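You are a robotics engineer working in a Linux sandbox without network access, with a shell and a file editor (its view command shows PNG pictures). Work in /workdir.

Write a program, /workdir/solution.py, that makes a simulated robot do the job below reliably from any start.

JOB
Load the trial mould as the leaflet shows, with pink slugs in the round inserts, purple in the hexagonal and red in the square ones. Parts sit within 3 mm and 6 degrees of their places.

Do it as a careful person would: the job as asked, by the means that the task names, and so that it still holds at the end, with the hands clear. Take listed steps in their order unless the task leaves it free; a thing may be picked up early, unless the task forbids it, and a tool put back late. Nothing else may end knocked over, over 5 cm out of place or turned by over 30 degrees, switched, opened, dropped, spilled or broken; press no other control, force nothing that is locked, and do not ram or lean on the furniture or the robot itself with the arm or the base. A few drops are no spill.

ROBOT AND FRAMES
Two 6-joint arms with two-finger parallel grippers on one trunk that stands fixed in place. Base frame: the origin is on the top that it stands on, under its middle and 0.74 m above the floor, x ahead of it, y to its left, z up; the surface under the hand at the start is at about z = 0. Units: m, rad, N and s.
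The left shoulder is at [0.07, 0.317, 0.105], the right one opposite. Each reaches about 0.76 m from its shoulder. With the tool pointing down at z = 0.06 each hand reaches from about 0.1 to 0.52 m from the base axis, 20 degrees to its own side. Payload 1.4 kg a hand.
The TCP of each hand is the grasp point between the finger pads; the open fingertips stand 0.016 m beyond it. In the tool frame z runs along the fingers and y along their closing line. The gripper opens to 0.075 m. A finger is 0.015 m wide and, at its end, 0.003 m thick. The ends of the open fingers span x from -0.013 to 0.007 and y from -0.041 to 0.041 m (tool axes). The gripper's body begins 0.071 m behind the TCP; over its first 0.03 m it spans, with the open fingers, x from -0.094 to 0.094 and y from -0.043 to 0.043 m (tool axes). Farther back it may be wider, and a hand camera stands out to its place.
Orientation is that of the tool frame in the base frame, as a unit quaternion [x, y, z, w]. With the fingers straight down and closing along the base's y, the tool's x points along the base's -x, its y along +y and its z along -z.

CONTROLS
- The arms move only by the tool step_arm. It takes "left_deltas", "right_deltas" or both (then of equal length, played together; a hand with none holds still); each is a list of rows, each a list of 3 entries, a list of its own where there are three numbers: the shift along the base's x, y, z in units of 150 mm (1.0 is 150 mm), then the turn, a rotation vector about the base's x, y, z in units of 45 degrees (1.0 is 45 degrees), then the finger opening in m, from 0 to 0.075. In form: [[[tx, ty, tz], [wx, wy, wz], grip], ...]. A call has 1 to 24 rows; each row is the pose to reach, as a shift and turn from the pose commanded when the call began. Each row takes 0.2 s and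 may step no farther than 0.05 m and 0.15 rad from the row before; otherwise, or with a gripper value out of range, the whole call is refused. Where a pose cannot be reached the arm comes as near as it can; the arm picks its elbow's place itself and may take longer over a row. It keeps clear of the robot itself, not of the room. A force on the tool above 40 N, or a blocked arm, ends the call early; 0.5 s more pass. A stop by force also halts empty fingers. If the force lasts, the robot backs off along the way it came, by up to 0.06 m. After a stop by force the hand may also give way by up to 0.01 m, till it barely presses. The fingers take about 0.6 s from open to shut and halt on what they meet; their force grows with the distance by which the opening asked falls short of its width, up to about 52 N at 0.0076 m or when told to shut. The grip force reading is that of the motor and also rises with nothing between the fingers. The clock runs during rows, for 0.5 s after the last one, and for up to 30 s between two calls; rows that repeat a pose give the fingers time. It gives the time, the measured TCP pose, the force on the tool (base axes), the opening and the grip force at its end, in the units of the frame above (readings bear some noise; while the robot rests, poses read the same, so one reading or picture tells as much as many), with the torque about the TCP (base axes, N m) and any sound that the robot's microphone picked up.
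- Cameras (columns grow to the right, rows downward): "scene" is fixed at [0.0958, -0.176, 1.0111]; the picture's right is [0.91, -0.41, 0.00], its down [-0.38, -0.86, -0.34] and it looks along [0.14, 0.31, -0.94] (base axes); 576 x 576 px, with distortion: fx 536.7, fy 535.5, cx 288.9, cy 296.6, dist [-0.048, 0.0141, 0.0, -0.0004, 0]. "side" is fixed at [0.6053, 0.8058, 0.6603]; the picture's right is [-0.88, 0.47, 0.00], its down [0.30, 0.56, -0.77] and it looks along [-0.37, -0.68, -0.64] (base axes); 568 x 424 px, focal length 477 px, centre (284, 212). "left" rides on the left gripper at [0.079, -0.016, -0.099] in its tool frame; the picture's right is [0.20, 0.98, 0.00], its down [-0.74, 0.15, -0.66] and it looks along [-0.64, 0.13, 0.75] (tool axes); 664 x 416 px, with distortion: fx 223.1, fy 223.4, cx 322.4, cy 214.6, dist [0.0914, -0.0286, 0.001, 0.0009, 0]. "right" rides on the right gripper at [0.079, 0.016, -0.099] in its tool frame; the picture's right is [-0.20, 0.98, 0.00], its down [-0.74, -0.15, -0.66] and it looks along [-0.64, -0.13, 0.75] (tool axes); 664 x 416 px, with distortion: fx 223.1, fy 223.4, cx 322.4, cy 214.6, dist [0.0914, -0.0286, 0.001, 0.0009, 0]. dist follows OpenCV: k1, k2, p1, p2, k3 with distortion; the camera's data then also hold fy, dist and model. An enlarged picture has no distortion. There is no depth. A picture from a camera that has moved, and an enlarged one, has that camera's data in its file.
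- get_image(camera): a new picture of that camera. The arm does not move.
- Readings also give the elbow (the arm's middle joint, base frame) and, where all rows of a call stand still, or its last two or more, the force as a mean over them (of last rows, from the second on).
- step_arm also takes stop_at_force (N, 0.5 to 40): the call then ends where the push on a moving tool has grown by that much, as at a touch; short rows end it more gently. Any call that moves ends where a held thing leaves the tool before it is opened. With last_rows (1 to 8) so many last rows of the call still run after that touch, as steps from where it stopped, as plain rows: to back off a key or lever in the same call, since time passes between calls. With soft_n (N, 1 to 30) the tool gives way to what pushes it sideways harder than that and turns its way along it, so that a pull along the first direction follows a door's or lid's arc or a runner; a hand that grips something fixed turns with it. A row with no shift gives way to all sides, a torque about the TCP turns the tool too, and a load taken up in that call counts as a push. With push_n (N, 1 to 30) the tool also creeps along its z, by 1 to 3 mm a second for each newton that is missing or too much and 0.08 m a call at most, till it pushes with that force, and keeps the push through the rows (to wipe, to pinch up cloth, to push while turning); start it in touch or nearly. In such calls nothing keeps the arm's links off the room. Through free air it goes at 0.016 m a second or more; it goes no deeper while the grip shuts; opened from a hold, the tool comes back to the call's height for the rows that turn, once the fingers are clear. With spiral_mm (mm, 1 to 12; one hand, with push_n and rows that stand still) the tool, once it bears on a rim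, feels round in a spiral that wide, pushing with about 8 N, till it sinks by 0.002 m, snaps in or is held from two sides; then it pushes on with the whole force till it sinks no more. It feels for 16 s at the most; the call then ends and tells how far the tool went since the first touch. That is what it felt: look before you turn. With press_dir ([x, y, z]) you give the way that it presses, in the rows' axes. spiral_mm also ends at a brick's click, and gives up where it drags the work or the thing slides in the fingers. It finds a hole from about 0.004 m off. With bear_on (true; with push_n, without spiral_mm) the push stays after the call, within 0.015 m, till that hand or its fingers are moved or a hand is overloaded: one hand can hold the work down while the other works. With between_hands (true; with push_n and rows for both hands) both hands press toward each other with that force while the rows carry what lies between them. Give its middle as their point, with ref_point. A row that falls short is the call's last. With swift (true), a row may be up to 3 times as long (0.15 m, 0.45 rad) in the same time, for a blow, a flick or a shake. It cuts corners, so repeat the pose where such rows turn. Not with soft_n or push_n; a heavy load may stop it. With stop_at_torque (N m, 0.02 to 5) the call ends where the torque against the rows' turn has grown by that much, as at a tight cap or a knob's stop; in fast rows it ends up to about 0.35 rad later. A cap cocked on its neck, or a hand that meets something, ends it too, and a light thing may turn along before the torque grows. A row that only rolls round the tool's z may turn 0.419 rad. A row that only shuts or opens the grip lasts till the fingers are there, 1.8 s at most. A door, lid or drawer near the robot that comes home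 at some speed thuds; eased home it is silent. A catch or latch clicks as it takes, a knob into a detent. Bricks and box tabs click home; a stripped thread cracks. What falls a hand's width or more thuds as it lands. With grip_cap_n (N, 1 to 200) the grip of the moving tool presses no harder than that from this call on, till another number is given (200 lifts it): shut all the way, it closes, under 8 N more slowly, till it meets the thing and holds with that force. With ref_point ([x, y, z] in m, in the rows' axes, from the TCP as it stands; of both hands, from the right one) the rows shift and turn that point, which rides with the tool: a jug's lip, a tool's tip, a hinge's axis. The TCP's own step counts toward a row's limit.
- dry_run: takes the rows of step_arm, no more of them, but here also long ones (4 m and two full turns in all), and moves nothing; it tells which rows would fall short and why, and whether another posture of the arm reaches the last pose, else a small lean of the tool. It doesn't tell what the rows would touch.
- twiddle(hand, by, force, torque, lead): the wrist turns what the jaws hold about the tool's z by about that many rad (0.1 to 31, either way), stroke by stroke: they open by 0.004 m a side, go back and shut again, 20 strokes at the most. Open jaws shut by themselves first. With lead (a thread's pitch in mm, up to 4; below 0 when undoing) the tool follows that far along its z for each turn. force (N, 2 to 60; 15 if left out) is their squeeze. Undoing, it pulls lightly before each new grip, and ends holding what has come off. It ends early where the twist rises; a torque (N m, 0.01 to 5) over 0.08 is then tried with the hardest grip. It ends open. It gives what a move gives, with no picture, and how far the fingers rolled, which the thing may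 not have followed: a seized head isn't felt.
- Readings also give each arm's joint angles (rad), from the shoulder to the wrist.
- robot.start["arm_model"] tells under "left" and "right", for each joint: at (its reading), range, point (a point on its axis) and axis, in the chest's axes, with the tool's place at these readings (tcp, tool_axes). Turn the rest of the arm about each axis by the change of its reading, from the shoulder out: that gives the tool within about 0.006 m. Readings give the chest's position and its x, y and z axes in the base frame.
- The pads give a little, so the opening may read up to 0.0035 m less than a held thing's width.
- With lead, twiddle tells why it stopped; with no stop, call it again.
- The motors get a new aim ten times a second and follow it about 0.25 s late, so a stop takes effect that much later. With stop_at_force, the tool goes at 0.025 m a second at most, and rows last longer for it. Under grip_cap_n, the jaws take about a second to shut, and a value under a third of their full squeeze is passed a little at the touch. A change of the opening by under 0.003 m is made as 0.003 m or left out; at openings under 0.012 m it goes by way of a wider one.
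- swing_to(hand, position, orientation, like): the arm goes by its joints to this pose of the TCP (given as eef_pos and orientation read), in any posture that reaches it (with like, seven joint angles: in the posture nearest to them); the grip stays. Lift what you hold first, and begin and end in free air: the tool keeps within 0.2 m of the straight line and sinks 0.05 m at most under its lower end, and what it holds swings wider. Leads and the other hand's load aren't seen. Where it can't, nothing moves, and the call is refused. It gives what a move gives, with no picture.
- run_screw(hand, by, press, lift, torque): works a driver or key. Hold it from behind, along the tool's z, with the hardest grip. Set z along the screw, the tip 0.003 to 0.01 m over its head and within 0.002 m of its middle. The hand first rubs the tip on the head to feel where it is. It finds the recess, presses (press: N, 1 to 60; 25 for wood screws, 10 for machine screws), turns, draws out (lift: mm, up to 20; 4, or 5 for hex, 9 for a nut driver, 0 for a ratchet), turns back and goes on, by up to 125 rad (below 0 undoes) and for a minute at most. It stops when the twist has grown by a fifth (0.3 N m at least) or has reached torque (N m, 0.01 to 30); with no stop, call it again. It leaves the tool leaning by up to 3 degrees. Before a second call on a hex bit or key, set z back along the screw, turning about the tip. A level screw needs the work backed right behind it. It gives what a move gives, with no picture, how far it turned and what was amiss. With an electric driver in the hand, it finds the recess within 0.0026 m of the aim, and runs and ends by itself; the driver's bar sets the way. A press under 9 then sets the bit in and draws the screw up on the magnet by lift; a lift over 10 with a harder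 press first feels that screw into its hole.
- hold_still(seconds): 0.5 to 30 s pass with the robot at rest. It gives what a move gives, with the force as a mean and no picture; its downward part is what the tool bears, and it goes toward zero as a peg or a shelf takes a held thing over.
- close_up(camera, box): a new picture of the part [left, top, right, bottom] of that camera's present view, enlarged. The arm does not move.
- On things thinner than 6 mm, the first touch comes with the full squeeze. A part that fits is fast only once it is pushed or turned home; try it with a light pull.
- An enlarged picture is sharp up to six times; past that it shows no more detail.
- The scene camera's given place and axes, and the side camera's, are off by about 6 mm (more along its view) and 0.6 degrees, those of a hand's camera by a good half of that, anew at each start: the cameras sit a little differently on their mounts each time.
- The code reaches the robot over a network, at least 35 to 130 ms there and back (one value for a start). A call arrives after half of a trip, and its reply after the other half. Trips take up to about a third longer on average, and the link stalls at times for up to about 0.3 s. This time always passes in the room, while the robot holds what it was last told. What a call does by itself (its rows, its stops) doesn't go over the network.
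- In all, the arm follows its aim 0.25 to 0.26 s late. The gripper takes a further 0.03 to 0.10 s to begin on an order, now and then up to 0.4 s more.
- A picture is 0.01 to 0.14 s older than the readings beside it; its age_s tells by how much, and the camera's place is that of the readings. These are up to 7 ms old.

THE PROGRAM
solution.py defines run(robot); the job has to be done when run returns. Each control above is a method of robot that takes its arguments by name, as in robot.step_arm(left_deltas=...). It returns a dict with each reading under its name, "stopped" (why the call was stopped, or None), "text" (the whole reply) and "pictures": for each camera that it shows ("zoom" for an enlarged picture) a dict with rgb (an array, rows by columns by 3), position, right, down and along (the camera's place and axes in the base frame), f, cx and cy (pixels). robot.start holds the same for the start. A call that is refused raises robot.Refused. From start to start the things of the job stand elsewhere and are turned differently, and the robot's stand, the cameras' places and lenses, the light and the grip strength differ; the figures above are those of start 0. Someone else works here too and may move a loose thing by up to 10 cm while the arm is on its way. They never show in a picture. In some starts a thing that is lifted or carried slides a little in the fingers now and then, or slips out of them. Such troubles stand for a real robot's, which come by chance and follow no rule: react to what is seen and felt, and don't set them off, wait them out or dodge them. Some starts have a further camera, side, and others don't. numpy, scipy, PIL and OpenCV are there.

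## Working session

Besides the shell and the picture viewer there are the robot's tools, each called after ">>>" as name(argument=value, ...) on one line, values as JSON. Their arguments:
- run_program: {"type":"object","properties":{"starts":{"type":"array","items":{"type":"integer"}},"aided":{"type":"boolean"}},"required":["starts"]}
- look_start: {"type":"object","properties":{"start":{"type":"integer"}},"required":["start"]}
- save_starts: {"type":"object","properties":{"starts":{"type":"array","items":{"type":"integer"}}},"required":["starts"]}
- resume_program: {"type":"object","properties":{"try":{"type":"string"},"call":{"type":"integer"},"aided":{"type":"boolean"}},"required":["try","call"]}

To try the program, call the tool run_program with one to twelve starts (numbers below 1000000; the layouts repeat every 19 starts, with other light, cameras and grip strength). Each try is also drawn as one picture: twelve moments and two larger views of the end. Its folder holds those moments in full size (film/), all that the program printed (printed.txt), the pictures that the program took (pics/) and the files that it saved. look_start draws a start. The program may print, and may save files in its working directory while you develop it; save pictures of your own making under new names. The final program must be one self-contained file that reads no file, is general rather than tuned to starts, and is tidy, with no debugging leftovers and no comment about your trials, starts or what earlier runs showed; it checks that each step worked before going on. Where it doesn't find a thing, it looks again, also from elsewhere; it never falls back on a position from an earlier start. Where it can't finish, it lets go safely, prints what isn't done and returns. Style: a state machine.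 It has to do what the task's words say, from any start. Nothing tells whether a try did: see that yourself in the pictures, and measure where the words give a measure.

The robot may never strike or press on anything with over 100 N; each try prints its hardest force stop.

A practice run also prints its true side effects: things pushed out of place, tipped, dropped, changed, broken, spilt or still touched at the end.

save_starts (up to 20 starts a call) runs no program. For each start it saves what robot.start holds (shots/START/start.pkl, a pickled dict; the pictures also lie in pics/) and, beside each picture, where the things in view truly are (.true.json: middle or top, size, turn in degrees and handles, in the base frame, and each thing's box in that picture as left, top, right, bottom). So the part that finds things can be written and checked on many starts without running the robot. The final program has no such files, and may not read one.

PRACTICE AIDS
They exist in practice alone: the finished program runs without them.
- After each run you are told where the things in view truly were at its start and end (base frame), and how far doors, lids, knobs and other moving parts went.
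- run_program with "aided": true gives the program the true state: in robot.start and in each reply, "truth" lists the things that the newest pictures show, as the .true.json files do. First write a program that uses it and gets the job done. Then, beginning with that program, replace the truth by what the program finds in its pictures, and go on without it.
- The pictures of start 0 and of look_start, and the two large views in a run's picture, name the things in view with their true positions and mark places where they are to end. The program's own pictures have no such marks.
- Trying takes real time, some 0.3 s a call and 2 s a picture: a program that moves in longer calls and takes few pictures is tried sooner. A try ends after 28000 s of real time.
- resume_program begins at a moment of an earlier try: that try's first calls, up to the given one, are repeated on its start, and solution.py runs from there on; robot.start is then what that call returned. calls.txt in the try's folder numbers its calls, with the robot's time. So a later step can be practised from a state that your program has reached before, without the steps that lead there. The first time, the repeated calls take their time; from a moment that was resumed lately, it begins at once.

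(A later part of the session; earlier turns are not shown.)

```bash
cd /workdir && cat dev/src/g_hand* dev/src/i_plan*
```

```text
# ---------------------------------------------------------------------------- the hand

def aim(position, heading, tilt=0.0):
    """Tool poses that face along a heading, with the fingers tilted forward from straight down."""
    return pose(position, about(2, heading) @ about(1, -tilt) @ DOWN)


class Hand:
    """One arm with its gripper and camera.  Poses are in the calibrated frame."""

    WIDE = 0.075

    def __init__(self, robot, side):
        self.robot, self.side = robot, side
        self.read(robot.start)
        self.linkage = Linkage(robot.start["arm_model"][side], robot.start["chest position"])
        self.lens = robot.start["pictures"][side]
        self.calibration = Calibration(self.linkage, inverse(self.reading) @ camera_pose(self.lens))
        self.gains, self.opening = self.white_balance(), self.WIDE
        self.read(robot.hold_still(seconds=0.5))

    def white_balance(self):
        """Gains for red, green and blue that make the gripper's body look grey, and no darker than it should."""
        view = View(self.lens, self.calibration.nominal_mount)
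        grey = np.median(view.sample(view.tone, view.project(GREY_PATCH)), (0, 1))
        return max(grey.max(), 0.21) / grey

    def read(self, reply):
        rotation = Rotation.from_quat(reply[f"{self.side}_orientation"]).as_matrix()
        self.reading, self.width = pose(reply[f"{self.side}_eef_pos"], rotation), reply[f"{self.side}_grip_width"]
        return reply.get("stopped")

    @property
    def tool(self):
        return self.calibration.true_tool(self.reading)

    def azimuth(self, point):
        offset = point[..., :2] - self.linkage.foot[:2]
        return np.arctan2(offset[..., 1], offset[..., 0])

    def station(self, radius, azimuth, z, swivel=0.0, tilt=0.0):
        """The tool pose in reach that comes nearest to one given about the arm's foot."""
        return self.calibration.nearest(flat_pose(*self.linkage.foot, azimuth) @ aim((radius, 0, z), swivel, tilt))

    def reaches(self, tool):
        angles = self.calibration.angles_for(tool)
        return np.abs(np.clip(angles, Linkage.LOW, Linkage.HIGH) - angles).max() < 0.3 * DEG

    def attainable(self, tools):
        """Tool poses, tilted forward about the pads as far as the wrist's pitch needs."""
        for _ in range(12):
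            angles = self.calibration.angles_for(tools)
            excess = np.clip(angles[..., 3:4] - Linkage.HIGH[3], 0, 0.4)
            if excess.max() < 0.1 * DEG:
                break
            pads = pose((tools @ pose(PAD))[..., :3, 3])
            tilt = pose(rotation=turn(-0.35 * excess * about(2, angles[..., 0])[..., 1]))
            tools = pads @ tilt @ inverse(pads) @ tools
        return self.calibration.nearest(tools)

    def rows(self, path, opening):
        goals = self.calibration.reading_for(np.array(path))
        shifts, turns = goals[:, :3, 3] - self.reading[:3, 3], rotvec(goals @ inverse(self.reading))
        for row in range(1, len(turns)):
            if length(turns[row] - turns[row - 1]) > np.pi:
                turns[row] -= 2 * np.pi * unit(turns[row])
        return {f"{self.side}_deltas": [[list(shift / 0.15), list(turned / (45 * DEG)), opening]
                                        for shift, turned in zip(shifts, turns)]}

    def follow(self, path, pace=35 * MM, **options):
        """Move through some poses at a pace per row; returns why the arm stopped early, or None."""
        start, steps = self.tool, []
        for goal in self.attainable(np.array(path)):
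            step = step_between(start, goal, np.zeros(3))
            count = int(max(length(step[:3]) / pace, length(step[3:]) / (3.6 * pace))) + 1
            steps += list(nudged(start, np.outer(np.arange(1, count + 1) / count, step), np.zeros(3)))
            start = goal
        for first in range(0, len(steps), 24):
            batch = steps[first:first + 24]
            if stopped := self.read(self.robot.step_arm(**self.rows(batch, self.opening), **options)):
                return stopped
            if length(self.calibration.reading_for(batch[-1])[:3, 3] - self.reading[:3, 3]) > 30 * MM:
                return "the pose is out of reach"
        return None

    def can_follow(self, path, opening):
        """Whether the robot finds all of a path in reach and clear of itself."""
        chosen = np.unique(np.linspace(0, len(path) - 1, 20).round().astype(int))
        return "every row is in reach" in self.robot.dry_run(**self.rows(np.array(path)[chosen], opening))["text"]

    def set_fingers(self, opening, **options):
        self.opening = opening
        self.read(self.robot.step_arm(**{f"{self.side}_deltas": [[[0, 0, 0], [0, 0, 0], opening]] * 2}, **options))

    def view(self, picture):
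        self.reading = camera_pose(picture) @ inverse(self.calibration.nominal_mount)
        blocks = placed(hand_blocks(self.width), self.tool)
        return View(picture, self.tool @ self.calibration.mount(), blocks, self.gains)

    def look(self):
        return self.view(self.robot.get_image(camera=self.side)["pictures"][self.side])

    def zoom(self, point, radius):
        """An enlarged view of what lies within a radius of a point."""
        whole = View(self.lens, self.tool @ self.calibration.mount())
        rows = whole.size[1]
        half = np.clip(radius * whole.scale_at(point), rows / 12, rows / 2) * whole.size / rows
        corner = np.clip(whole.project(point) - half, 0, whole.size - 2 * half)
        reply = self.robot.close_up(camera=self.side, box=[int(v) for v in (*corner, *(corner + 2 * half))])
        return self.view(reply["pictures"]["zoom"])


# ---------------------------------------------------------------------------- planning

TILTS = np.arange(-180, 180, 5) * DEG


def grips(kind, fallen, skew, twist):
    """Tool poses in a part's frame with the pads on either side of its axis.

    The pads may be skewed towards its ends or twisted towards its corners, in degrees."""
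    holds = kind.other_holds[:1] if skew else (kind.hold, *kind.other_holds) if fallen else (kind.hold,)
    twists = {0, 30} if fallen and kind.shape.symmetry == 6 else {twist, -twist}    # a lying hexagon offers its corners
    tools = [pose((0, 0, hold * MM), about(2, spin * DEG) @ about(1, angle * DEG)) @ aim((0, 0, 0), 90 * DEG, TILTS)
             for hold in holds for spin in twists for angle in {skew, -skew}]
    return np.vstack(tools) @ pose(-(TIP if fallen else PAD))


def open_for(kind, extra, grip=None):
    """The opening that leaves some mm more than a part needs, as a rule or in some grips."""
    span = kind.width * MM
    if grip is not None and not kind.large:
        span = np.ptp(grip[..., :3, 1] @ kind.shape.points.T, axis=-1).max()
    return min(span + extra * MM, Hand.WIDE)


def alike(tools, tool):
    """Which tool poses hardly differ from one."""
    difference = tools - tool
    return (length(difference[..., :3, 3]) < 20 * MM) & (length(difference[..., :3, :3]).max(-1) < 0.08)


def letting_go(kind, tools, seat):
    """Tool poses with a part in a seat, raised so far that the fingertips stay off the seat's rim."""
    lowest = apply(tools, FINGERTIPS)[..., 2].min(-1) - seat[2, 3]
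    return raised(tools, 0 if kind.large else np.clip((kind.entry + 3) * MM - lowest, 0, (kind.entry - 7) * MM))


class Planner:
    """Chooses grips, places and routes that suit the arm's joints and keep the hand off everything."""

    def __init__(self, hand, bench):
        self.hand, self.bench = hand, bench

    def body(self, opening, load):
        """Points of the hand and of its load in the tool frame, and the room that each should have."""
        points = hand_points(opening, self.hand.calibration.mount()[:3, 3])
        if load is not None:
            points = np.vstack([points, load])
        return points, np.minimum(3.5 * MM + 0.15 * length(points[:, ::2] - (0, 16 * MM)), 18 * MM)

    def room_from_arm(self, points, angles):
        """Distance of points from the arm's own foot plate, shoulder and upper arm."""
        (shoulder, elbow, *_), _ = self.hand.linkage.joints(angles)
        offset, axis = points - shoulder[..., None, :], (elbow - shoulder)[..., None, :]
        share = np.clip((offset * axis).sum(-1) / (axis * axis).sum(-1), 0, 1)
        plate = (np.abs(points - self.bench.foot) - (0.044, 0.096, 0.031)).max(-1)
        ball, link = length(offset + 6 * MM * UP) - 0.048, length(offset - share[..., None] * axis) - 0.027
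        return np.min([plate, ball, link], 0)

    def lifted(self, tools, load=None):
        """Tool poses raised until hand and load pass over everything, at a fitting distance from the shoulder."""
        body, top = self.body(Hand.WIDE, load)[0], self.bench.top()
        for _ in range(12):
            tools = self.hand.attainable(tools)
            points, angles = apply(tools, body), self.hand.calibration.angles_for(tools)
            climb = np.maximum(top - points[..., 2].min(-1), 0)
            cramped = (self.room_from_arm(points, angles).min(-1) < 8 * MM) & (climb < MM)
            outward = np.where(angles[..., 2] < Linkage.LOW[2] + 0.1, -10 * MM, 10 * MM * cramped)
            if climb.max() < MM and not outward.any():
                break
            tools = shifted(raised(tools, climb), outward[..., None] * about(2, angles[..., 0])[..., 0])
        return tools

    def cost(self, tools, opening, load=None):
        """How near tool poses bring the joints to their ends and the hand to anything; infinite where too near."""
        angles = self.hand.calibration.angles_for(tools)
        play = np.minimum(angles - Linkage.LOW, Linkage.HIGH - angles)
        cost = 0.6 * (np.clip(1 - play / 0.3, 0, 1) ** 2).sum(-1) + angles[..., 4:] ** 2 @ (0.3, 0.05)
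        valid = (play.min(-1) > -1e-4) & (tools[..., 2, 2] < -0.3)
        if valid.any():
            body, wanted = self.body(opening, load)
            points = apply(tools[valid], body)
            known = (self.bench.room_from_things(points) / wanted).min(-1)
            vague = (self.bench.room_from_others(points) / wanted).min(-1)
            own = self.room_from_arm(points, angles[valid]).min(-1) / (18 * MM)
            tight = np.maximum(1 - np.stack([known, vague, own], -1), 0) ** 2 @ (3, 1, 2)
            cost[valid] += np.where((known > 0.15) & (own > -0.5), tight, np.inf)
        return np.where(valid, cost, np.inf)

    def route(self, goal, opening, load=None):
        """Tool poses from above the present one to above another, straight in the joints or by way of open ground."""
        linkage, ends = self.hand.linkage, self.lifted(np.array([self.hand.tool, goal]), load)
        hubs = [self.hand.station(0.22, self.hand.azimuth(end[:3, 3]), 0.15) for end in ends]
        options = []
        for via in ([], hubs[:1], hubs[1:], hubs):
            angles = linkage.solve(np.array([ends[0], *via, ends[1]]))
            legs = [np.linspace(first, last, int(np.abs(last - first).max() / 0.08) + 2)[1:]
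                    for first, last in zip(angles, angles[1:])]
            path = self.lifted(linkage.forward(np.vstack([angles[:1], *legs])), load)
            cost = np.minimum(self.cost(path, opening, load), 50)
            options.append((cost[1:].max() + 0.3 * len(via), path))
        return list(min(options, key=lambda option: option[0])[1])

    def feasible(self, tool, opening, load=None):
        return self.hand.can_follow([*self.route(tool, opening, load), tool], opening)

    def visit_cost(self, tools, opening, parts):
        """The cost of tool poses at some poses of a part, and of lifting that part from there."""
        cost = self.cost(tools, opening)
        valid = np.isfinite(cost)
        climb = np.broadcast_to(np.maximum(self.bench.top() - parts[..., 2, 3], 0), cost.shape)
        cost[valid] += 0.5 * np.minimum(self.cost(raised(tools[valid], climb[valid]), opening), 6)
        return cost

    def seatings(self, kind, options):
        """For each grip, the tool poses at which a part is let go in a free seat, and their costs."""
        seats = np.array([self.bench.seat_pose(kind, seat) for seat in self.bench.free_seats(kind)])
        targets = (seats[:, None] @ kind.twins).reshape(-1, 4, 4)
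        goals = letting_go(kind, targets @ options[:, None], seats[0])
        return goals, self.visit_cost(goals, open_for(kind, 8), targets)

    def restings(self, kind, options):
        """For each grip, tool poses at which a part is set down on the bench, and their costs; upright is best."""
        tools = np.vstack([aim(spot, self.hand.azimuth(spot) + swivel * DEG, np.arange(-40, 51, 5) * DEG)
                           for spot in self.bench.free_spots(4) for swivel in (-90, -45, 0, 45, 90)])
        parts = tools @ inverse(options)[:, None]
        climb = 2 * MM - apply(parts, kind.shape.probes)[..., 2].min(-1)
        goals, parts, lean = raised(tools, climb), raised(parts, climb), np.arccos(np.clip(parts[..., 2, 2], -1, 1))
        ends = [(np.pi / 2, 4)] if kind.sunk else [(0, 0), (np.pi / 2, 4), (np.pi, 0 if kind.reversible else 8)]
        cost = np.min([price + 8 * (lean - rest) ** 2 for rest, price in ends], 0)
        hopeful = cost < cost.min() + 6
        room = self.bench.room_around(apply(parts[hopeful], kind.shape.probes)).min(-1)
        crowding = 10 * np.maximum(1 - room / 0.02, 0) ** 2
        cost[hopeful] += self.visit_cost(goals[hopeful], open_for(kind, 14), parts[hopeful]) + crowding
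        return goals, np.where(hopeful, cost, np.inf)

    def grip(self, thing, options, placings):
        """The best twin of a thing and the best of some grips that also serve for one of some placings, or None."""
        kind, opening = thing.kind, open_for(thing.kind, 14, options)
        tools = thing.where @ kind.twins @ options[:, None]
        cost = self.visit_cost(tools, opening, thing.where)
        usable = np.isfinite(cost).any(1)
        if not usable.any():
            return None
        options, tools = options[usable], tools[usable]
        tilts = np.arctan2(options[:, 1, 2], -options[:, 2, 2])
        cost = cost[usable] + 0.5 * np.minimum((tilts[:, None] - 10 * DEG) ** 2, 1)
        goals, prices = placings(kind, options)
        for _ in range(16):
            total = cost + prices.min(1, keepdims=True)
            option, twin = np.unravel_index(total.argmin(), total.shape)
            if np.isinf(total[option, twin]):
                break
            tool, goal = tools[option, twin], goals[option, prices[option].argmin()]
            if not self.feasible(tool, opening):
                cost[alike(tools, tool)] = np.inf
            elif not self.feasible(goal, opening):
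                prices[alike(goals, goal)] = np.inf
            else:
                return kind.twins[twin], options[option]
        return None

    def place(self, kind, hold, placings):
        """The best of some placings for a held part, as a tool pose, or None."""
        (goals,), (cost,) = placings(kind, inverse(hold)[None])
        opening, load = open_for(kind, 9), apply(hold, kind.shape.probes)
        best = [goals[k] for k in cost.argsort()[:12] if np.isfinite(cost[k])]
        return next((goal for goal in best if self.feasible(goal, opening, load)), None)
```

```bash
cd /workdir && cat dev/src/j_loader*
```

```text
# ---------------------------------------------------------------------------- the job

class Setback(Exception):
    """A step did not work."""


class State(Enum):
    FIND_MOULD = auto()
    CALIBRATE = auto()
    SURVEY = auto()
    SEARCH = auto()
    CHOOSE = auto()
    PICK = auto()
    CARRY = auto()
    ALIGN = auto()
    INSERT = auto()
    SET_DOWN = auto()
    CHECK = auto()
    RECOVER = auto()
    REVIEW = auto()
    GIVE_UP = auto()
    FINISH = auto()
    DONE = auto()


class Loader:
    """The state machine.  Each state is the method of its name, which returns the next state."""

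    PATIENCE = 14       # setbacks in a row
    # Views of the mould for the calibration: height, swivel and tilt.
    CALIBRATION_VIEWS = [(0.15, 0, 0), (0.12, 50, 0), (0.11, 80, 20), (0.11, 0, 0),
                         (0.12, -50, 0), (0.11, -80, 20), (0.11, 0, 10)]
    # Views of one place: how much farther out, azimuth and swivel.
    CLOSE_VIEWS = [(0, 0, 0), (0, 0, 45), (0, 0, -45), (0.1, 0, 0), (0.08, 25, 0), (0.08, -25, 0),
                   (-0.06, 25, 0), (-0.06, -25, 0), (-0.06, 20, 95), (-0.06, -20, -95)]
    # Views of the bench: radius, azimuth and tilt.
    SURVEY_VIEWS = [(0.145, 0, 0), (0.145, -30, 0), (0.145, -60, 0), (0.3, -50, 18), (0.3, -17, 18), (0.3, 17, 18),
                    (0.3, 50, 18), (0.145, 60, 0), (0.145, 30, 0)]
    # The surveys in turn: how deep they go, their swivel, and how they shift those views.
    SURVEYS = [(0, 0, 0, 0, 0), (1, 0, 0.03, 14, 0), (2, 70, 0, 0, 0),
               (1, 0, 0.08, -7, 5), (2, -70, 0, 0, 0), (2, 0, 0.04, 22, 0)]

    def __init__(self, robot):
        self.robot = robot
        self.hand = self.bench = self.planner = None
        self.part = None        # the thing being handled
        self.grip = None        # the tool's planned pose in the part's frame
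        self.hold = None        # the part's pose in the tool frame, while it is held
        self.target = None      # the part as it will be once it is seated
        self.setbacks = 0       # since a part was last seated
        self.searches = self.mishaps = self.stalls = 0      # since a part was last taken
        self.charted = self.reviewed = False

    def run(self):
        state = State.FIND_MOULD
        while state is not State.DONE:
            closing = state in (State.GIVE_UP, State.FINISH)
            try:
                state = getattr(self, state.name.lower())()
            except (Setback, self.robot.Refused, np.linalg.LinAlgError) as trouble:
                print(f"{state.name}: {trouble}")
                self.setbacks += 1
                state = {State.GIVE_UP: State.FINISH, State.FINISH: State.DONE}.get(state, State.RECOVER)
            if self.setbacks > self.PATIENCE and not closing:
                state = State.GIVE_UP

    @property
    def step(self):
        """The kinds of the first step that is not complete."""
        return next((step for step in STEPS if any(self.bench.free_seats(kind) for kind in step)), [])

    # ------------------------------------------------------------------------ moving

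    @property
    def load(self):
        """Points of the held part in the tool frame, or None."""
        return None if self.hold is None else apply(self.hold, self.part.kind.shape.probes)

    @property
    def lookout(self):
        """A height for the hand that also clears a part which has come to lie on the others."""
        return min(self.bench.top() + 52 * MM, 0.165)

    def holding(self):
        """Whether the fingers stand as far apart as the part is wide."""
        return open_for(self.part.kind, -6) < self.hand.width < open_for(self.part.kind, 6, self.grip)

    def follow(self, path, pace, **options):
        """Move, and see that the held part is still there; returns why the arm stopped early, or None."""
        stopped = self.hand.follow(path, pace, **options)
        if self.hold is not None and not self.holding():
            raise Setback(f"the {self.part.kind.name} has left the fingers")
        return stopped

    def move(self, path, pace=35 * MM, **options):
        if stopped := self.follow(path, pace, **options):
            raise Setback(f"the arm stopped: {stopped}")

    def rise(self, least=0.0):
        """Lift the hand, straight up and gently at first, until it is clear of everything."""
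        tool = self.hand.tool
        goal = self.planner.lifted(raised(tool, max(least, 0)), self.load)
        if goal[2, 3] - tool[2, 3] > 5 * MM:
            steps = [raised(tool, step) for step in np.array([5, 12, 22]) * MM if step < goal[2, 3] - tool[2, 3]]
            self.move([*steps, goal], 22 * MM)

    def travel(self, goal, opening=Hand.WIDE):
        """Go to a pose, or to above it where it is low; empty fingers take an opening on the way."""
        self.rise()
        if self.hold is None:
            self.hand.opening = opening
        self.move(self.planner.route(goal, opening if self.hold is None else self.hand.width, self.load)[1:])

    def tour(self, stations):
        """Yield a view from each of some stations that the hand can safely get to."""
        for station in stations:
            roomy = not self.charted or self.planner.cost(station[None], Hand.WIDE, self.load)[0] < 2.5
            if roomy and self.planner.feasible(station, Hand.WIDE, self.load):
                self.travel(station)
                yield self.hand.look()

    def stations_over(self, point):
        """Yield stations with a good view of a point."""
        best, least = length(point[:2] - self.bench.foot[:2]) - 0.02, 0.15 if self.hold is None else 0.21
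        for farther, aside, swivel in self.CLOSE_VIEWS:
            radius = np.clip(best + farther, least, 0.36)
            yield self.hand.station(radius, self.hand.azimuth(point) + aside * DEG, self.lookout,
                                    swivel * DEG, max(radius - 0.25, 0) * 3)

    def miss(self, goal):
        """How far the fingertips and the load are from where a tool pose would have them; height counts less."""
        points = np.vstack([PAD] if self.hold is None else [PAD, self.load])
        error = apply(goal, points) - apply(self.hand.tool, points)
        return length(error * (1, 1, 0.3)).max()

    def approach(self, goal, tolerance):
        """Steer to a pose close over something; returns whether the hand was near it already."""
        goal = self.hand.attainable(goal)
        if self.miss(goal) > 3 * tolerance:
            self.move([goal], 5 * MM, stop_at_force=25)
            return False
        for _ in range(3):
            if self.miss(goal) > tolerance:
                self.move([goal], 5 * MM)
        return True

    def lower(self, goal, force=8):
        """Go down to a pose until the hand meets something; returns the height that is left."""
        for _ in range(3):
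            stopped = self.follow([goal], 3 * MM, stop_at_force=force)
            left = self.hand.tool[2, 3] - goal[2, 3]
            if stopped or left < 2 * MM:
                break
        return left

    def release(self, extra):
        """Open the fingers by some mm and lift them off the part."""
        self.hand.set_fingers(min(self.hand.width + extra * MM, Hand.WIDE))
        self.hold = None
        self.rise(40 * MM)

    def put_down(self):
        """Set the held part on a free spot, as upright as the arm allows."""
        goal = self.planner.place(self.part.kind, self.hold, self.planner.restings)
        if goal is None:
            raise Setback(f"there is no place to set the {self.part.kind.name} down")
        self.travel(goal)
        self.approach(raised(goal, 14 * MM), 3 * MM)
        self.lower(raised(goal, -8 * MM), 7)
        self.part = Thing(self.part.kind, self.hand.tool @ self.hold)
        self.release(14)

    # ------------------------------------------------------------------------ looking

    def blocks(self, but=None):
        """What hides the view, the held part included."""
        held = [] if self.hold is None else placed(self.part.kind.shape.blocks, self.hand.tool @ self.hold)
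        return self.bench.blocks(but) + held

    def close_view(self, kind, where):
        if kind.large:
            return self.hand.look()
        return self.hand.zoom(apply(where, kind.shape.middle), kind.shape.height / 2 + 20 * MM)

    def sight(self, thing, views, sigma):
        """A large thing's pose in some views if it is about where it was, else None."""
        fit = locate(views, self.bench.shape_of(thing), [thing.where], sigma, self.blocks(thing))
        note("sight", thing.kind.name, fit, thing.where, 0)
        return fit if fit.quality > min(0.3 + fit.seen, 0.5) and fit.seen > 0.03 else None

    def recognise(self, view, kind, guesses, sigma, bar=0.6):
        """A thing that is near one of some guesses, or None."""
        known = self.bench.one(kind) if kind.large else None
        fit = locate([view], self.bench.shape_of(known) if known else kind.shape, guesses, sigma, self.blocks(known))
        share = view.share(kind, fit.where, self.blocks(known))
        note("recognise", kind.name, fit, None, share)
        if fit.quality < bar or fit.seen < (0.55 if kind.large else 0.45) or share < 0.3:
            return None
        echoes = 0 if kind in SLUGS else self.bench.echoes(view, kind, fit.where)
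        note("echoes", echoes)
        if fit.quality - echoes < 0.45:
            return None
        thing = replace(self.bench.settled(kind, fit.where), merit=fit.merit, sure=fit.quality > 0.74)
        return None if self.charted and thing.heights[0] < -15 * MM else thing

    def spot(self, view, kind, sigma, level, height=0.0, tilts=((0, 0),)):
        """The best match anywhere in a view for a large thing with its face at some level, or None."""
        turns = [pose(rotation=about(2, (half + yaw) * DEG) @ turn((x * DEG, y * DEG, 0)))
                 for half in range(0, 360 // kind.shape.symmetry, 180) for yaw in (-4, 0, 4) for x, y in tilts]
        found = [self.recognise(view, kind, levelled(lead, height) @ np.array(turns), sigma)
                 for lead in leads(view, kind, 3, level)
                 if length(lead[:3, 3] - view.eye) < 0.5 and (not self.charted or self.bench.carries(lead[:3, 3]))]
        return max(filter(None, found), key=lambda thing: thing.merit, default=None)

    def find_large(self, view, kind, depth):
        """Look for a large thing on the bench top and, at depth 2, flat or askew on top of others."""
        askew = [(x, y) for x in range(-30, 31, 10) for y in range(-16, 17, 8)]
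        rests = [(0.0, [(0, 0)]), (0.065, [(0, 0)]), (0.045, askew), (0.02, askew)]
        for height, tilts in rests if depth == 2 else rests[:1]:
            sigma = spread(8, 10, 4, 3) if depth == 2 else spread(6, 1.5, 0.7, 2)
            if thing := self.spot(view, kind, sigma, height + kind.patch[2] * MM, height, tilts):
                self.bench.add(thing)
                if thing.sure:
                    break

    def find_small(self, view, kind, depth, near=None):
        """Look for parts that stand (depth 0), that may have fallen (1) or that may lean in any way (2)."""
        bench, points = self.bench, leads(view, kind, 14)
        if depth and kind.colour == "steel":
            points += leads(view, kind, 6, contrast=True)
        points = [lead[:3, 3] for lead in points]
        if near is not None:
            near = np.r_[near[:2], bench.support(near) + 12 * MM]
            points = [point for point in [near, *points] if length(point - near) < 0.15]
            points.sort(key=lambda point: length(point - near))
        for point in points:
            if (not bench.wanted(kind) or not 0.05 < length(point - bench.foot) < 0.68
                    or point is not near and bench.explains(view, point, kind.colour if depth else None)):
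                continue
            level = depth if bench.carries(point) else 0
            if guesses := bench.guesses(view, kind, point, ((0,), (0, *kind.leans), ANY_LEAN)[level]):
                close = self.hand.zoom(point, kind.shape.height / 2 + 25 * MM)
                sigma = spread(7, 7, 9, 9) if level == 2 else spread(6, 2, 0.7, 7)
                thing = self.recognise(close, kind, guesses, sigma, (0.6, 0.64, 0.66)[level])
                if thing and (not level or bench.carries(thing.middle)):
                    bench.add(thing)

    def measure_hold(self, view):
        """See how the part sits in the fingers."""
        kind, tool = self.part.kind, self.hand.tool
        fit = track(view, kind, kind.pinched, tool @ self.hold, spread(2, 2, 3, 3), self.bench.blocks())
        note("hold", kind.name, fit, tool @ self.hold, 0)
        if fit.quality < 0.5:
            raise Setback(f"the {kind.name} cannot be made out in the fingers")
        self.hold = inverse(tool) @ fit.where

    def learn(self, view, rough=False):
        """Add a view of the mould to the calibration."""
        mould, calibration = self.bench.one(MOULD), self.hand.calibration
        guesses = [mould.where @ flat_pose(0, 0, 0, yaw * DEG) for yaw in ((-6, 0, 6) if rough else (0,))]
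        fit = locate([view], MOULD.shape, guesses, spread(15, 6, 4, 3) if rough else spread(4, 3, 1, 1), tries=2000)
        note("learn", "mould", fit, mould.where, 0)
        if fit.quality > 0.55 and fit.seen > 0.5:
            calibration.add_sighting(self.hand.reading, view.camera, fit)
            mould.move(calibration.solve(mould.where))

    def inspect(self, view, part):
        """Whether a part is in its seat, as seen from here; None if that cannot be told."""
        kind, blocks = part.kind, self.blocks(part)
        outline = Outline(view, kind.shape, part.where, blocks)
        if outline.weights.sum() < 0.35 * outline.whole:
            return None
        close = view if kind.large else self.close_view(kind, part.where)
        fit = locate([close], kind.shape, [part.where], spread(1.5, 1.5, 2, 2), blocks)
        share = close.share(kind, fit.where, blocks)
        note("inspect", kind.name, fit, part.where, share)
        clear, coloured = fit.quality > 0.62, share > 0.25
        if clear and part.is_at(fit.where):
            return coloured or None
        return None if coloured and not clear and fit.quality > 0.5 else False

    # ------------------------------------------------------------------------ states

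    def find_mould(self):
        """Choose the arm that has the mould before it."""
        picture = self.robot.start["pictures"]["scene"]
        hints = leads(View(picture, camera_pose(picture)), MOULD, 1)
        for side in ("left", "right") if hints and hints[0][1, 3] > 0 else ("right", "left"):
            self.hand = Hand(self.robot, side)
            self.bench = Bench(self.hand.linkage.foot)
            self.planner = Planner(self.hand, self.bench)
            self.move([raised(self.hand.tool, max(0.16 - self.hand.tool[2, 3], 0))])
            for view in self.tour(self.hand.station(radius, azimuth * DEG, 0.16)
                                  for radius, azimuth in ((0.145, 0), (0.145, 25), (0.145, -25), (0.22, 0))):
                if mould := self.spot(view, MOULD, spread(10, 8, 4, 3), MOULD.shape.height):
                    self.bench.add(mould)
                    self.bench.level()
                    return State.CALIBRATE
        raise Setback("the mould is not to be seen")

    def calibrate(self):
        """Look at the mould and the fingers from several sides, and correct the arm's model by them."""
        hand, calibration = self.hand, self.hand.calibration
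        azimuth = hand.azimuth(self.bench.one(MOULD).middle)
        for view in self.tour(hand.station(0.21, azimuth, height, swivel * DEG, tilt * DEG)
                              for height, swivel, tilt in self.CALIBRATION_VIEWS):
            fingers = Shape([finger(1, hand.width), finger(-1, hand.width)])
            unblocked = View(view.picture, view.camera, placed([PALM], hand.tool))
            fit = locate([unblocked], fingers, [hand.tool], spread(3.5, 3.5, 0.35, 0.35))
            if fit.quality > 0.7:
                calibration.add_fingers(view.camera, fit)
            self.learn(view, rough=len(calibration.sightings) < 3)
        if len(calibration.sightings) < 6:
            raise Setback("the views of the mould do not agree")
        return State.SURVEY

    def survey(self):
        """Look over the whole bench; each time from other places, and for more ways in which a part may lie."""
        hand, bench = self.hand, self.bench
        depth, swivel, *shift = self.SURVEYS[self.searches // 2]
        bench.doubt()
        for view in self.tour(hand.station(radius, azimuth * DEG, 0.16, swivel * DEG, tilt * DEG)
                              for radius, azimuth, tilt in np.add(self.SURVEY_VIEWS, shift)):
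            if not self.charted:
                self.learn(view)
                view = hand.view(view.picture)
            for kind in KINDS[1:]:
                if kind.large and (bench.free_seats(kind) or not kind.seats):
                    self.find_large(view, kind, depth if kind in self.step else 0)
                elif not kind.large and bench.wanted(kind):
                    self.find_small(view, kind, depth if kind in self.step else 0)
            bench.chart(view)
        self.charted = True
        return State.CHOOSE

    def search(self):
        """Look closely round the place where the last part went missing."""
        kind, point = self.part.kind, self.part.middle
        for view in self.tour(self.stations_over(point)):
            if kind.large:
                self.find_large(view, kind, 2)
            else:
                self.find_small(view, kind, 2, point)
            if not self.bench.wanted(kind):
                break
        return State.CHOOSE

    def choose(self):
        """Take the next part of the present step: one that lies on the mould, or else the farthest."""
        bench, step, mould = self.bench, self.step, self.bench.one(MOULD)
        bench.level()
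        if any(map(bench.missing, step)):
            self.searches += 1
            if self.searches % 2 and self.part and self.part.kind in step and bench.missing(self.part.kind):
                return State.SEARCH
            self.searches += self.searches % 2
            return State.SURVEY if self.searches // 2 < len(self.SURVEYS) else State.GIVE_UP
        loose = [thing for thing in bench.all(*step) if not thing.host]
        if step in ([LID], []) and not self.reviewed and not any(mould.covers(lid.middle, 60 * MM) for lid in loose):
            return State.REVIEW
        if not step:
            return State.FINISH
        loose.sort(key=lambda thing: (not mould.covers(thing.middle), -length(thing.middle - bench.foot)))
        for part in loose:
            self.part = part
            if self.plan_grip():
                return State.PICK
        bench.forget(*loose)
        raise Setback("the fingers cannot get at any of the parts")

    def plan_grip(self):
        """Plan a grip that seats the part, or else one that sets it down in a better way or place."""
        part, planner = self.part, self.planner
        sunk = self.bench.support(part.middle) - part.heights[0]
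        if part.fallen and 0 < sunk < 10 * MM:      # seen from afar, it may seem to lie too low
            part.move(raised(part.where, sunk))
        slants = [(0, 0)] if part.kind.large else [(0, 0), (25, 0), (0, 15), (0, 30), (25, 25), (90, 0), (50, 0)]
        for placings, slant in [(planner.seatings, (0, 0)), *((planner.restings, slant) for slant in slants)]:
            if plan := planner.grip(part, grips(part.kind, part.fallen, *slant), placings):
                twin, self.grip = plan
                part.move(part.where @ twin)
                note("plan", placings.__name__, str(slant), np.degrees(np.arccos(-self.grip[2, 2])), np.degrees(np.arccos(-(self.part.where @ self.grip)[2, 2])))
                return True
        return False

    def pick(self):
        """Steer the open fingers round the part by sight, close them and lift."""
        part, kind, hand = self.part, self.part.kind, self.hand
        self.travel(part.where @ self.grip, open_for(kind, 14, self.grip))
        for attempt in range(6):
            view = self.close_view(kind, part.where)
            ambiguous = (part.fallen or kind in INSERTS) and not attempt
            fit = track(view, kind, kind.shape, part.where, spread(4, 3, 1, 4), self.blocks(part), ambiguous)
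            share = view.share(kind, fit.where, self.blocks(part))
            note("pick", kind.name, fit, part.where, share)
            if fit.quality < 0.55 or share < (0.5 if kind in SLUGS else 0.2):
                raise Setback(f"the {kind.name} is not where it was")
            if (found := self.bench.settled(kind, fit.where)).host:
                self.bench.forget(part)
                self.bench.add(found)
                return State.CHOOSE
            change = step_between(part.where, fit.where, kind.shape.middle)
            part.move(fit.where)
            tool = part.where @ self.grip
            if length(change[:3]) > 15 * MM or length(change[3:]) > 10 * DEG or not self.hand.reaches(tool):
                if not self.plan_grip():
                    raise Setback(f"the fingers cannot get at the {kind.name}")
                self.travel(part.where @ self.grip, open_for(kind, 14, self.grip))
                continue
            rise = part.heights[1] + 15 * MM - apply(tool, PAD)[2]
            if self.approach(raised(tool, rise), 1.2 * MM):
                break
        else:
            raise Setback(f"the hand does not come to rest over the {kind.name}")
        if self.lower(tool) > 3 * MM and self.lower(tool, 11) > 6 * MM:
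            raise Setback(f"the fingers met something above the {kind.name}")
        hand.set_fingers(0.0, grip_cap_n=kind.squeeze)
        note("grip", kind.name, hand.width)
        if not self.holding():
            raise Setback(f"the fingers missed the {kind.name}")
        self.hold = inverse(hand.tool) @ part.where
        self.searches = self.mishaps = self.stalls = 0
        self.bench.forget(part)
        self.rise()
        return State.CARRY

    def carry(self):
        """Measure the part in the fingers and take it over a free seat."""
        kind, bench = self.part.kind, self.bench
        if self.mishaps > 2 or kind not in self.step or kind is LID and not self.reviewed:
            return State.SET_DOWN
        self.measure_hold(self.close_view(kind, self.hand.tool @ self.hold))
        goal = self.planner.place(kind, self.hold, self.planner.seatings) if bench.free_seats(kind) else None
        if goal is None:
            return State.SET_DOWN
        targets = [replace(part, local=part.local @ twin) for part in bench.vacancies(kind) for twin in kind.twins]
        self.target = min(targets, key=lambda target: np.linalg.norm(target.where - goal @ self.hold))
        self.travel(goal)
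        return State.ALIGN

    def goals(self):
        """The tool's poses with the part seated and where it is let go; after each stall, a little to a new side."""
        kind, aside = self.part.kind, min(self.stalls, 1) * MM * about(2, 2.4 * self.stalls)[0]
        seated = shifted(self.target.where @ inverse(self.hold), aside)
        return seated, letting_go(kind, seated, self.bench.seat_pose(kind, self.target.seat))

    def align(self):
        """Steer the part over its seat, with both in the same picture."""
        kind, hand, host = self.part.kind, self.hand, self.target.host
        for _ in range(8):
            views = [hand.look()]
            if not kind.large:
                views.append(hand.zoom(apply(hand.tool @ self.hold, kind.shape.middle) - kind.shape.middle, 45 * MM))
            self.measure_hold(views[-1])
            self.bench.level()
            fit = self.sight(host, views, spread(3, 0.7, 0.1, 1.5) if kind.large else spread(3, 1.5, 0.4, 1.5))
            if fit is None:
                raise Setback(f"the {host.kind.name} is not where it was")
            host.move(fit.where)
            seated, low = self.goals()
            if np.isinf(self.planner.cost(raised(low[None], 3 * MM), hand.width)[0]):
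                raise Setback(f"the {kind.name} has slid in the fingers")
            hover = raised(seated, (kind.entry + 5) * MM)
            note("miss", self.miss(hover) / MM)
            if self.approach(hover, (1.2 if kind.large else 0.8) * MM):
                return State.INSERT
        raise Setback(f"the {kind.name} does not come to rest over its seat")

    def insert(self):
        """Lower the part by touch, and let go once it is well in; where it catches, ease off, correct and try again."""
        kind, (seated, low) = self.part.kind, self.goals()
        goal = raised(low, -1 * MM)
        for _ in range(5):
            left = self.lower(goal)
            note("left", left / MM, self.miss(raised(goal, left)) / MM, (goal[2, 3] - seated[2, 3]) / MM)
            if self.hand.tool[2, 3] - seated[2, 3] < (kind.entry - 6) * MM:
                break
            self.move([raised(goal, left + 2 * MM)], 5 * MM)
        else:
            self.stalls += 1
            self.move([raised(seated, (kind.entry + 5) * MM)], 5 * MM)
            if self.stalls % 3 == 0:
                raise Setback(f"the {kind.name} does not go in")
            return State.ALIGN
        if left > 3 * MM and not kind.give:
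            self.lower(raised(self.hand.tool, -left), 14)
            note("left2", (self.hand.tool[2, 3] - goal[2, 3]) / MM)
        self.part = replace(self.target, local=kind.seats[self.target.seat])
        self.release(9)
        return State.CHECK

    def set_down(self):
        """Put a part on the bench that cannot be seated the way it is held."""
        self.setbacks += 1
        self.put_down()
        return State.CHECK

    def check(self):
        """See where the part has come to rest."""
        part, kind = self.part, self.part.kind
        view = self.close_view(kind, part.where)
        fit = track(view, kind, kind.shape, part.where, spread(2, 2, 3, 3), self.blocks(), not part.host)
        note("check", kind.name, fit, part.where, 0)
        found = replace(self.bench.settled(kind, fit.where), merit=fit.merit)
        if fit.quality > (0.55 if found.host else 0.65):
            self.bench.add(found)
            if found.host:
                self.setbacks, self.reviewed = 0, False
                return State.CHOOSE
        if part.host:
            raise Setback(f"the {kind.name} is not in its place")
        return State.CHOOSE

    def recover(self):
        """Back off upward, with the fingers open unless they hold their part."""
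        if not self.charted:
            return State.FIND_MOULD
        self.mishaps, self.reviewed = self.mishaps + 1, False
        self.bench.forget(*(thing for thing in self.bench.things if thing is self.part and not thing.host))
        if self.hand.opening == 0 and (self.hold is None or not self.holding()):
            self.part, self.hold = Thing(self.part.kind, pose(self.hand.tool[:3, 3])), None
            self.hand.set_fingers(open_for(self.part.kind, 14, self.grip))
        self.rise(self.lookout - self.hand.tool[2, 3])
        if self.step == [LID]:      # the lid may hide the mould
            return State.CHOOSE if self.hold is None else State.CARRY
        return State.REVIEW

    def review(self):
        """Find the mould again, and see which of the seats so far hold their parts."""
        bench, mould = self.bench, self.bench.one(MOULD)
        votes, looks = {part: [] for part in bench.exposed() + bench.vacancies(*self.step)}, 0
        level = max(thing.base + thing.kind.patch[2] * MM for thing in [mould, *bench.exposed()] if thing.kind.large)
        for view in self.tour(self.stations_over(mould.middle)):
            fit = self.sight(mould, [view], spread(3, 1.5, 0.7, 1.5))
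            found = fit if fit and fit.seen > 0.3 else self.spot(view, MOULD, spread(8, 1.5, 0.7, 2), level)
            if not found or abs(found.where[2, 3]) > 6 * MM:
                continue
            mould.move(found.where)
            for part, opinions in votes.items():
                if True not in opinions:
                    opinions.append(self.inspect(view, part))
            looks += 1
            if looks == 3 or all(True in opinions or opinions.count(False) > 1 for opinions in votes.values()):
                break
        if not looks:
            raise Setback("the mould is not to be seen")
        for part, opinions in votes.items():
            if True in opinions and part not in bench.things:
                bench.add(part)
            elif True not in opinions and opinions.count(False) > 1:
                bench.forget(part)
        self.reviewed = True
        return State.CHOOSE if self.hold is None else State.CARRY

    def give_up(self):
        """Set down whatever is still held."""
        if self.hold is not None and self.holding():
            self.put_down()
        self.hold = None
        return State.FINISH

    def finish(self):
        """Say what is left undone, and take the hand away from the mould."""
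        for kind in (kind for step in STEPS for kind in step):
            if empty := len(self.bench.free_seats(kind)):
                print(f"Not done: {empty} x {kind.name}")
        if mould := self.bench.one(MOULD):
            azimuth = self.hand.azimuth(mould.middle)
            self.travel(self.hand.station(0.17, azimuth - np.copysign(65 * DEG, azimuth), 0.17))
        return State.DONE


def run(robot):
    Loader(robot).run()
```

```bash
cd /workdir && ls runs/041_start1105 && sed -n 340,360p runs/041_start1105/calls.txt | cut -c1-400; cat dev/shim.py | head -80
```

```text
calls.txt
film
film.png
log.pkl
notes.txt
pics
printed.txt
solution.py
340 435.5 s step_arm
341 435.5 s close_up
342 437.9 s step_arm
343 439.7 s step_arm
344 440.9 s step_arm
345 441.7 s step_arm
346 442.4 s step_arm
347 443.2 s step_arm
348 444.0 s step_arm
349 444.8 s step_arm
350 445.5 s step_arm
351 446.3 s step_arm
352 447.1 s step_arm
353 447.9 s step_arm
354 448.9 s step_arm
355 450.9 s step_arm
356 451.0 s dry_run
357 454.5 s step_arm
358 454.6 s get_image
359 455.1 s close_up
360 455.3 s close_up
import pickle, time, traceback, builtins
_T0=time.time(); _R=[None]; _L=[]; _P=[]
def print(*a):
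    s='%3d ! '%(len(_R[0].log) if _R[0] else 0)+' '.join(map(str,a)); _L.append(s); _P.append(s)
def note(tag,*a):
    n=len(_R[0].log) if _R[0] else 0
    if len(a)==4 and isinstance(a[1],Fit):
        name,f,prior,share=a
        d='' if prior is None else ' d(%.1f %.1f %.1f|%.1f %.1f)'%(*(f.where[:3,3]-prior[:3,3])/MM,np.degrees(np.arccos(np.clip(f.where[:3,2]@prior[:3,2],-1,1))),rotvec(f.where@inverse(prior))[2]/DEG)
        _L.append('%3d  %s %s q%.2f s%.2f c%.2f at(%.0f %.0f %.1f|%.1f)%s'%(n,tag,name,f.quality,f.seen,share,*f.where[:3,3]/MM,lean_of(f.where)/DEG,d))
    else: _L.append('%3d  %s '%(n,tag)+' '.join(str(np.round(x,4)) if not isinstance(x,str) else x for x in a))
def _strip(r):
    r=dict(r)
    if 'pictures' in r: r['pictures']={c:{k:v for k,v in p.items() if k!='rgb'} for c,p in r['pictures'].items()}
    return r
class _Rec:
    def __init__(s,robot): s.robot=robot; s.start=robot.start; s.Refused=robot.Refused; s.log=[]
    def __getattr__(s,name):
        def f(**kw):
            if len(s.log)>2200 or time.time()-_T0>5400: raise RuntimeError('practice cap')
            try: r=getattr(s.robot,name)(**kw)
            except s.Refused as e: s.log.append((name,kw,str(e))); raise
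            s.log.append((name,kw,_strip(r))); return r
        return f
def _wrap(name):
    f=getattr(Loader,name)
    def g(self):
        _L.append('%3d %s %s t=%.0f'%(len(_R[0].log),name.upper(),self.part.kind.name if self.part and name not in('choose','survey','review') else '',time.time()-_T0)); return f(self)
    setattr(Loader,name,g)
for _s in State:
    if _s is not State.DONE: _wrap(_s.name.lower())
def run(robot):
    _R[0]=rec=_Rec(robot)
    try: Loader(rec).run()
    except Exception: print(traceback.format_exc())
    finally:
        pickle.dump((_strip(robot.start),rec.log),open('log.pkl','wb')); open('notes.txt','w').write('\n'.join(_L)+'\n')
        builtins.print('%d calls, %.0f s, %d remarks'%(len(rec.log),time.time()-_T0,len(_P))); builtins.print('\n'.join(_P[:4]+_P[4:][-3:])[-700:])
```

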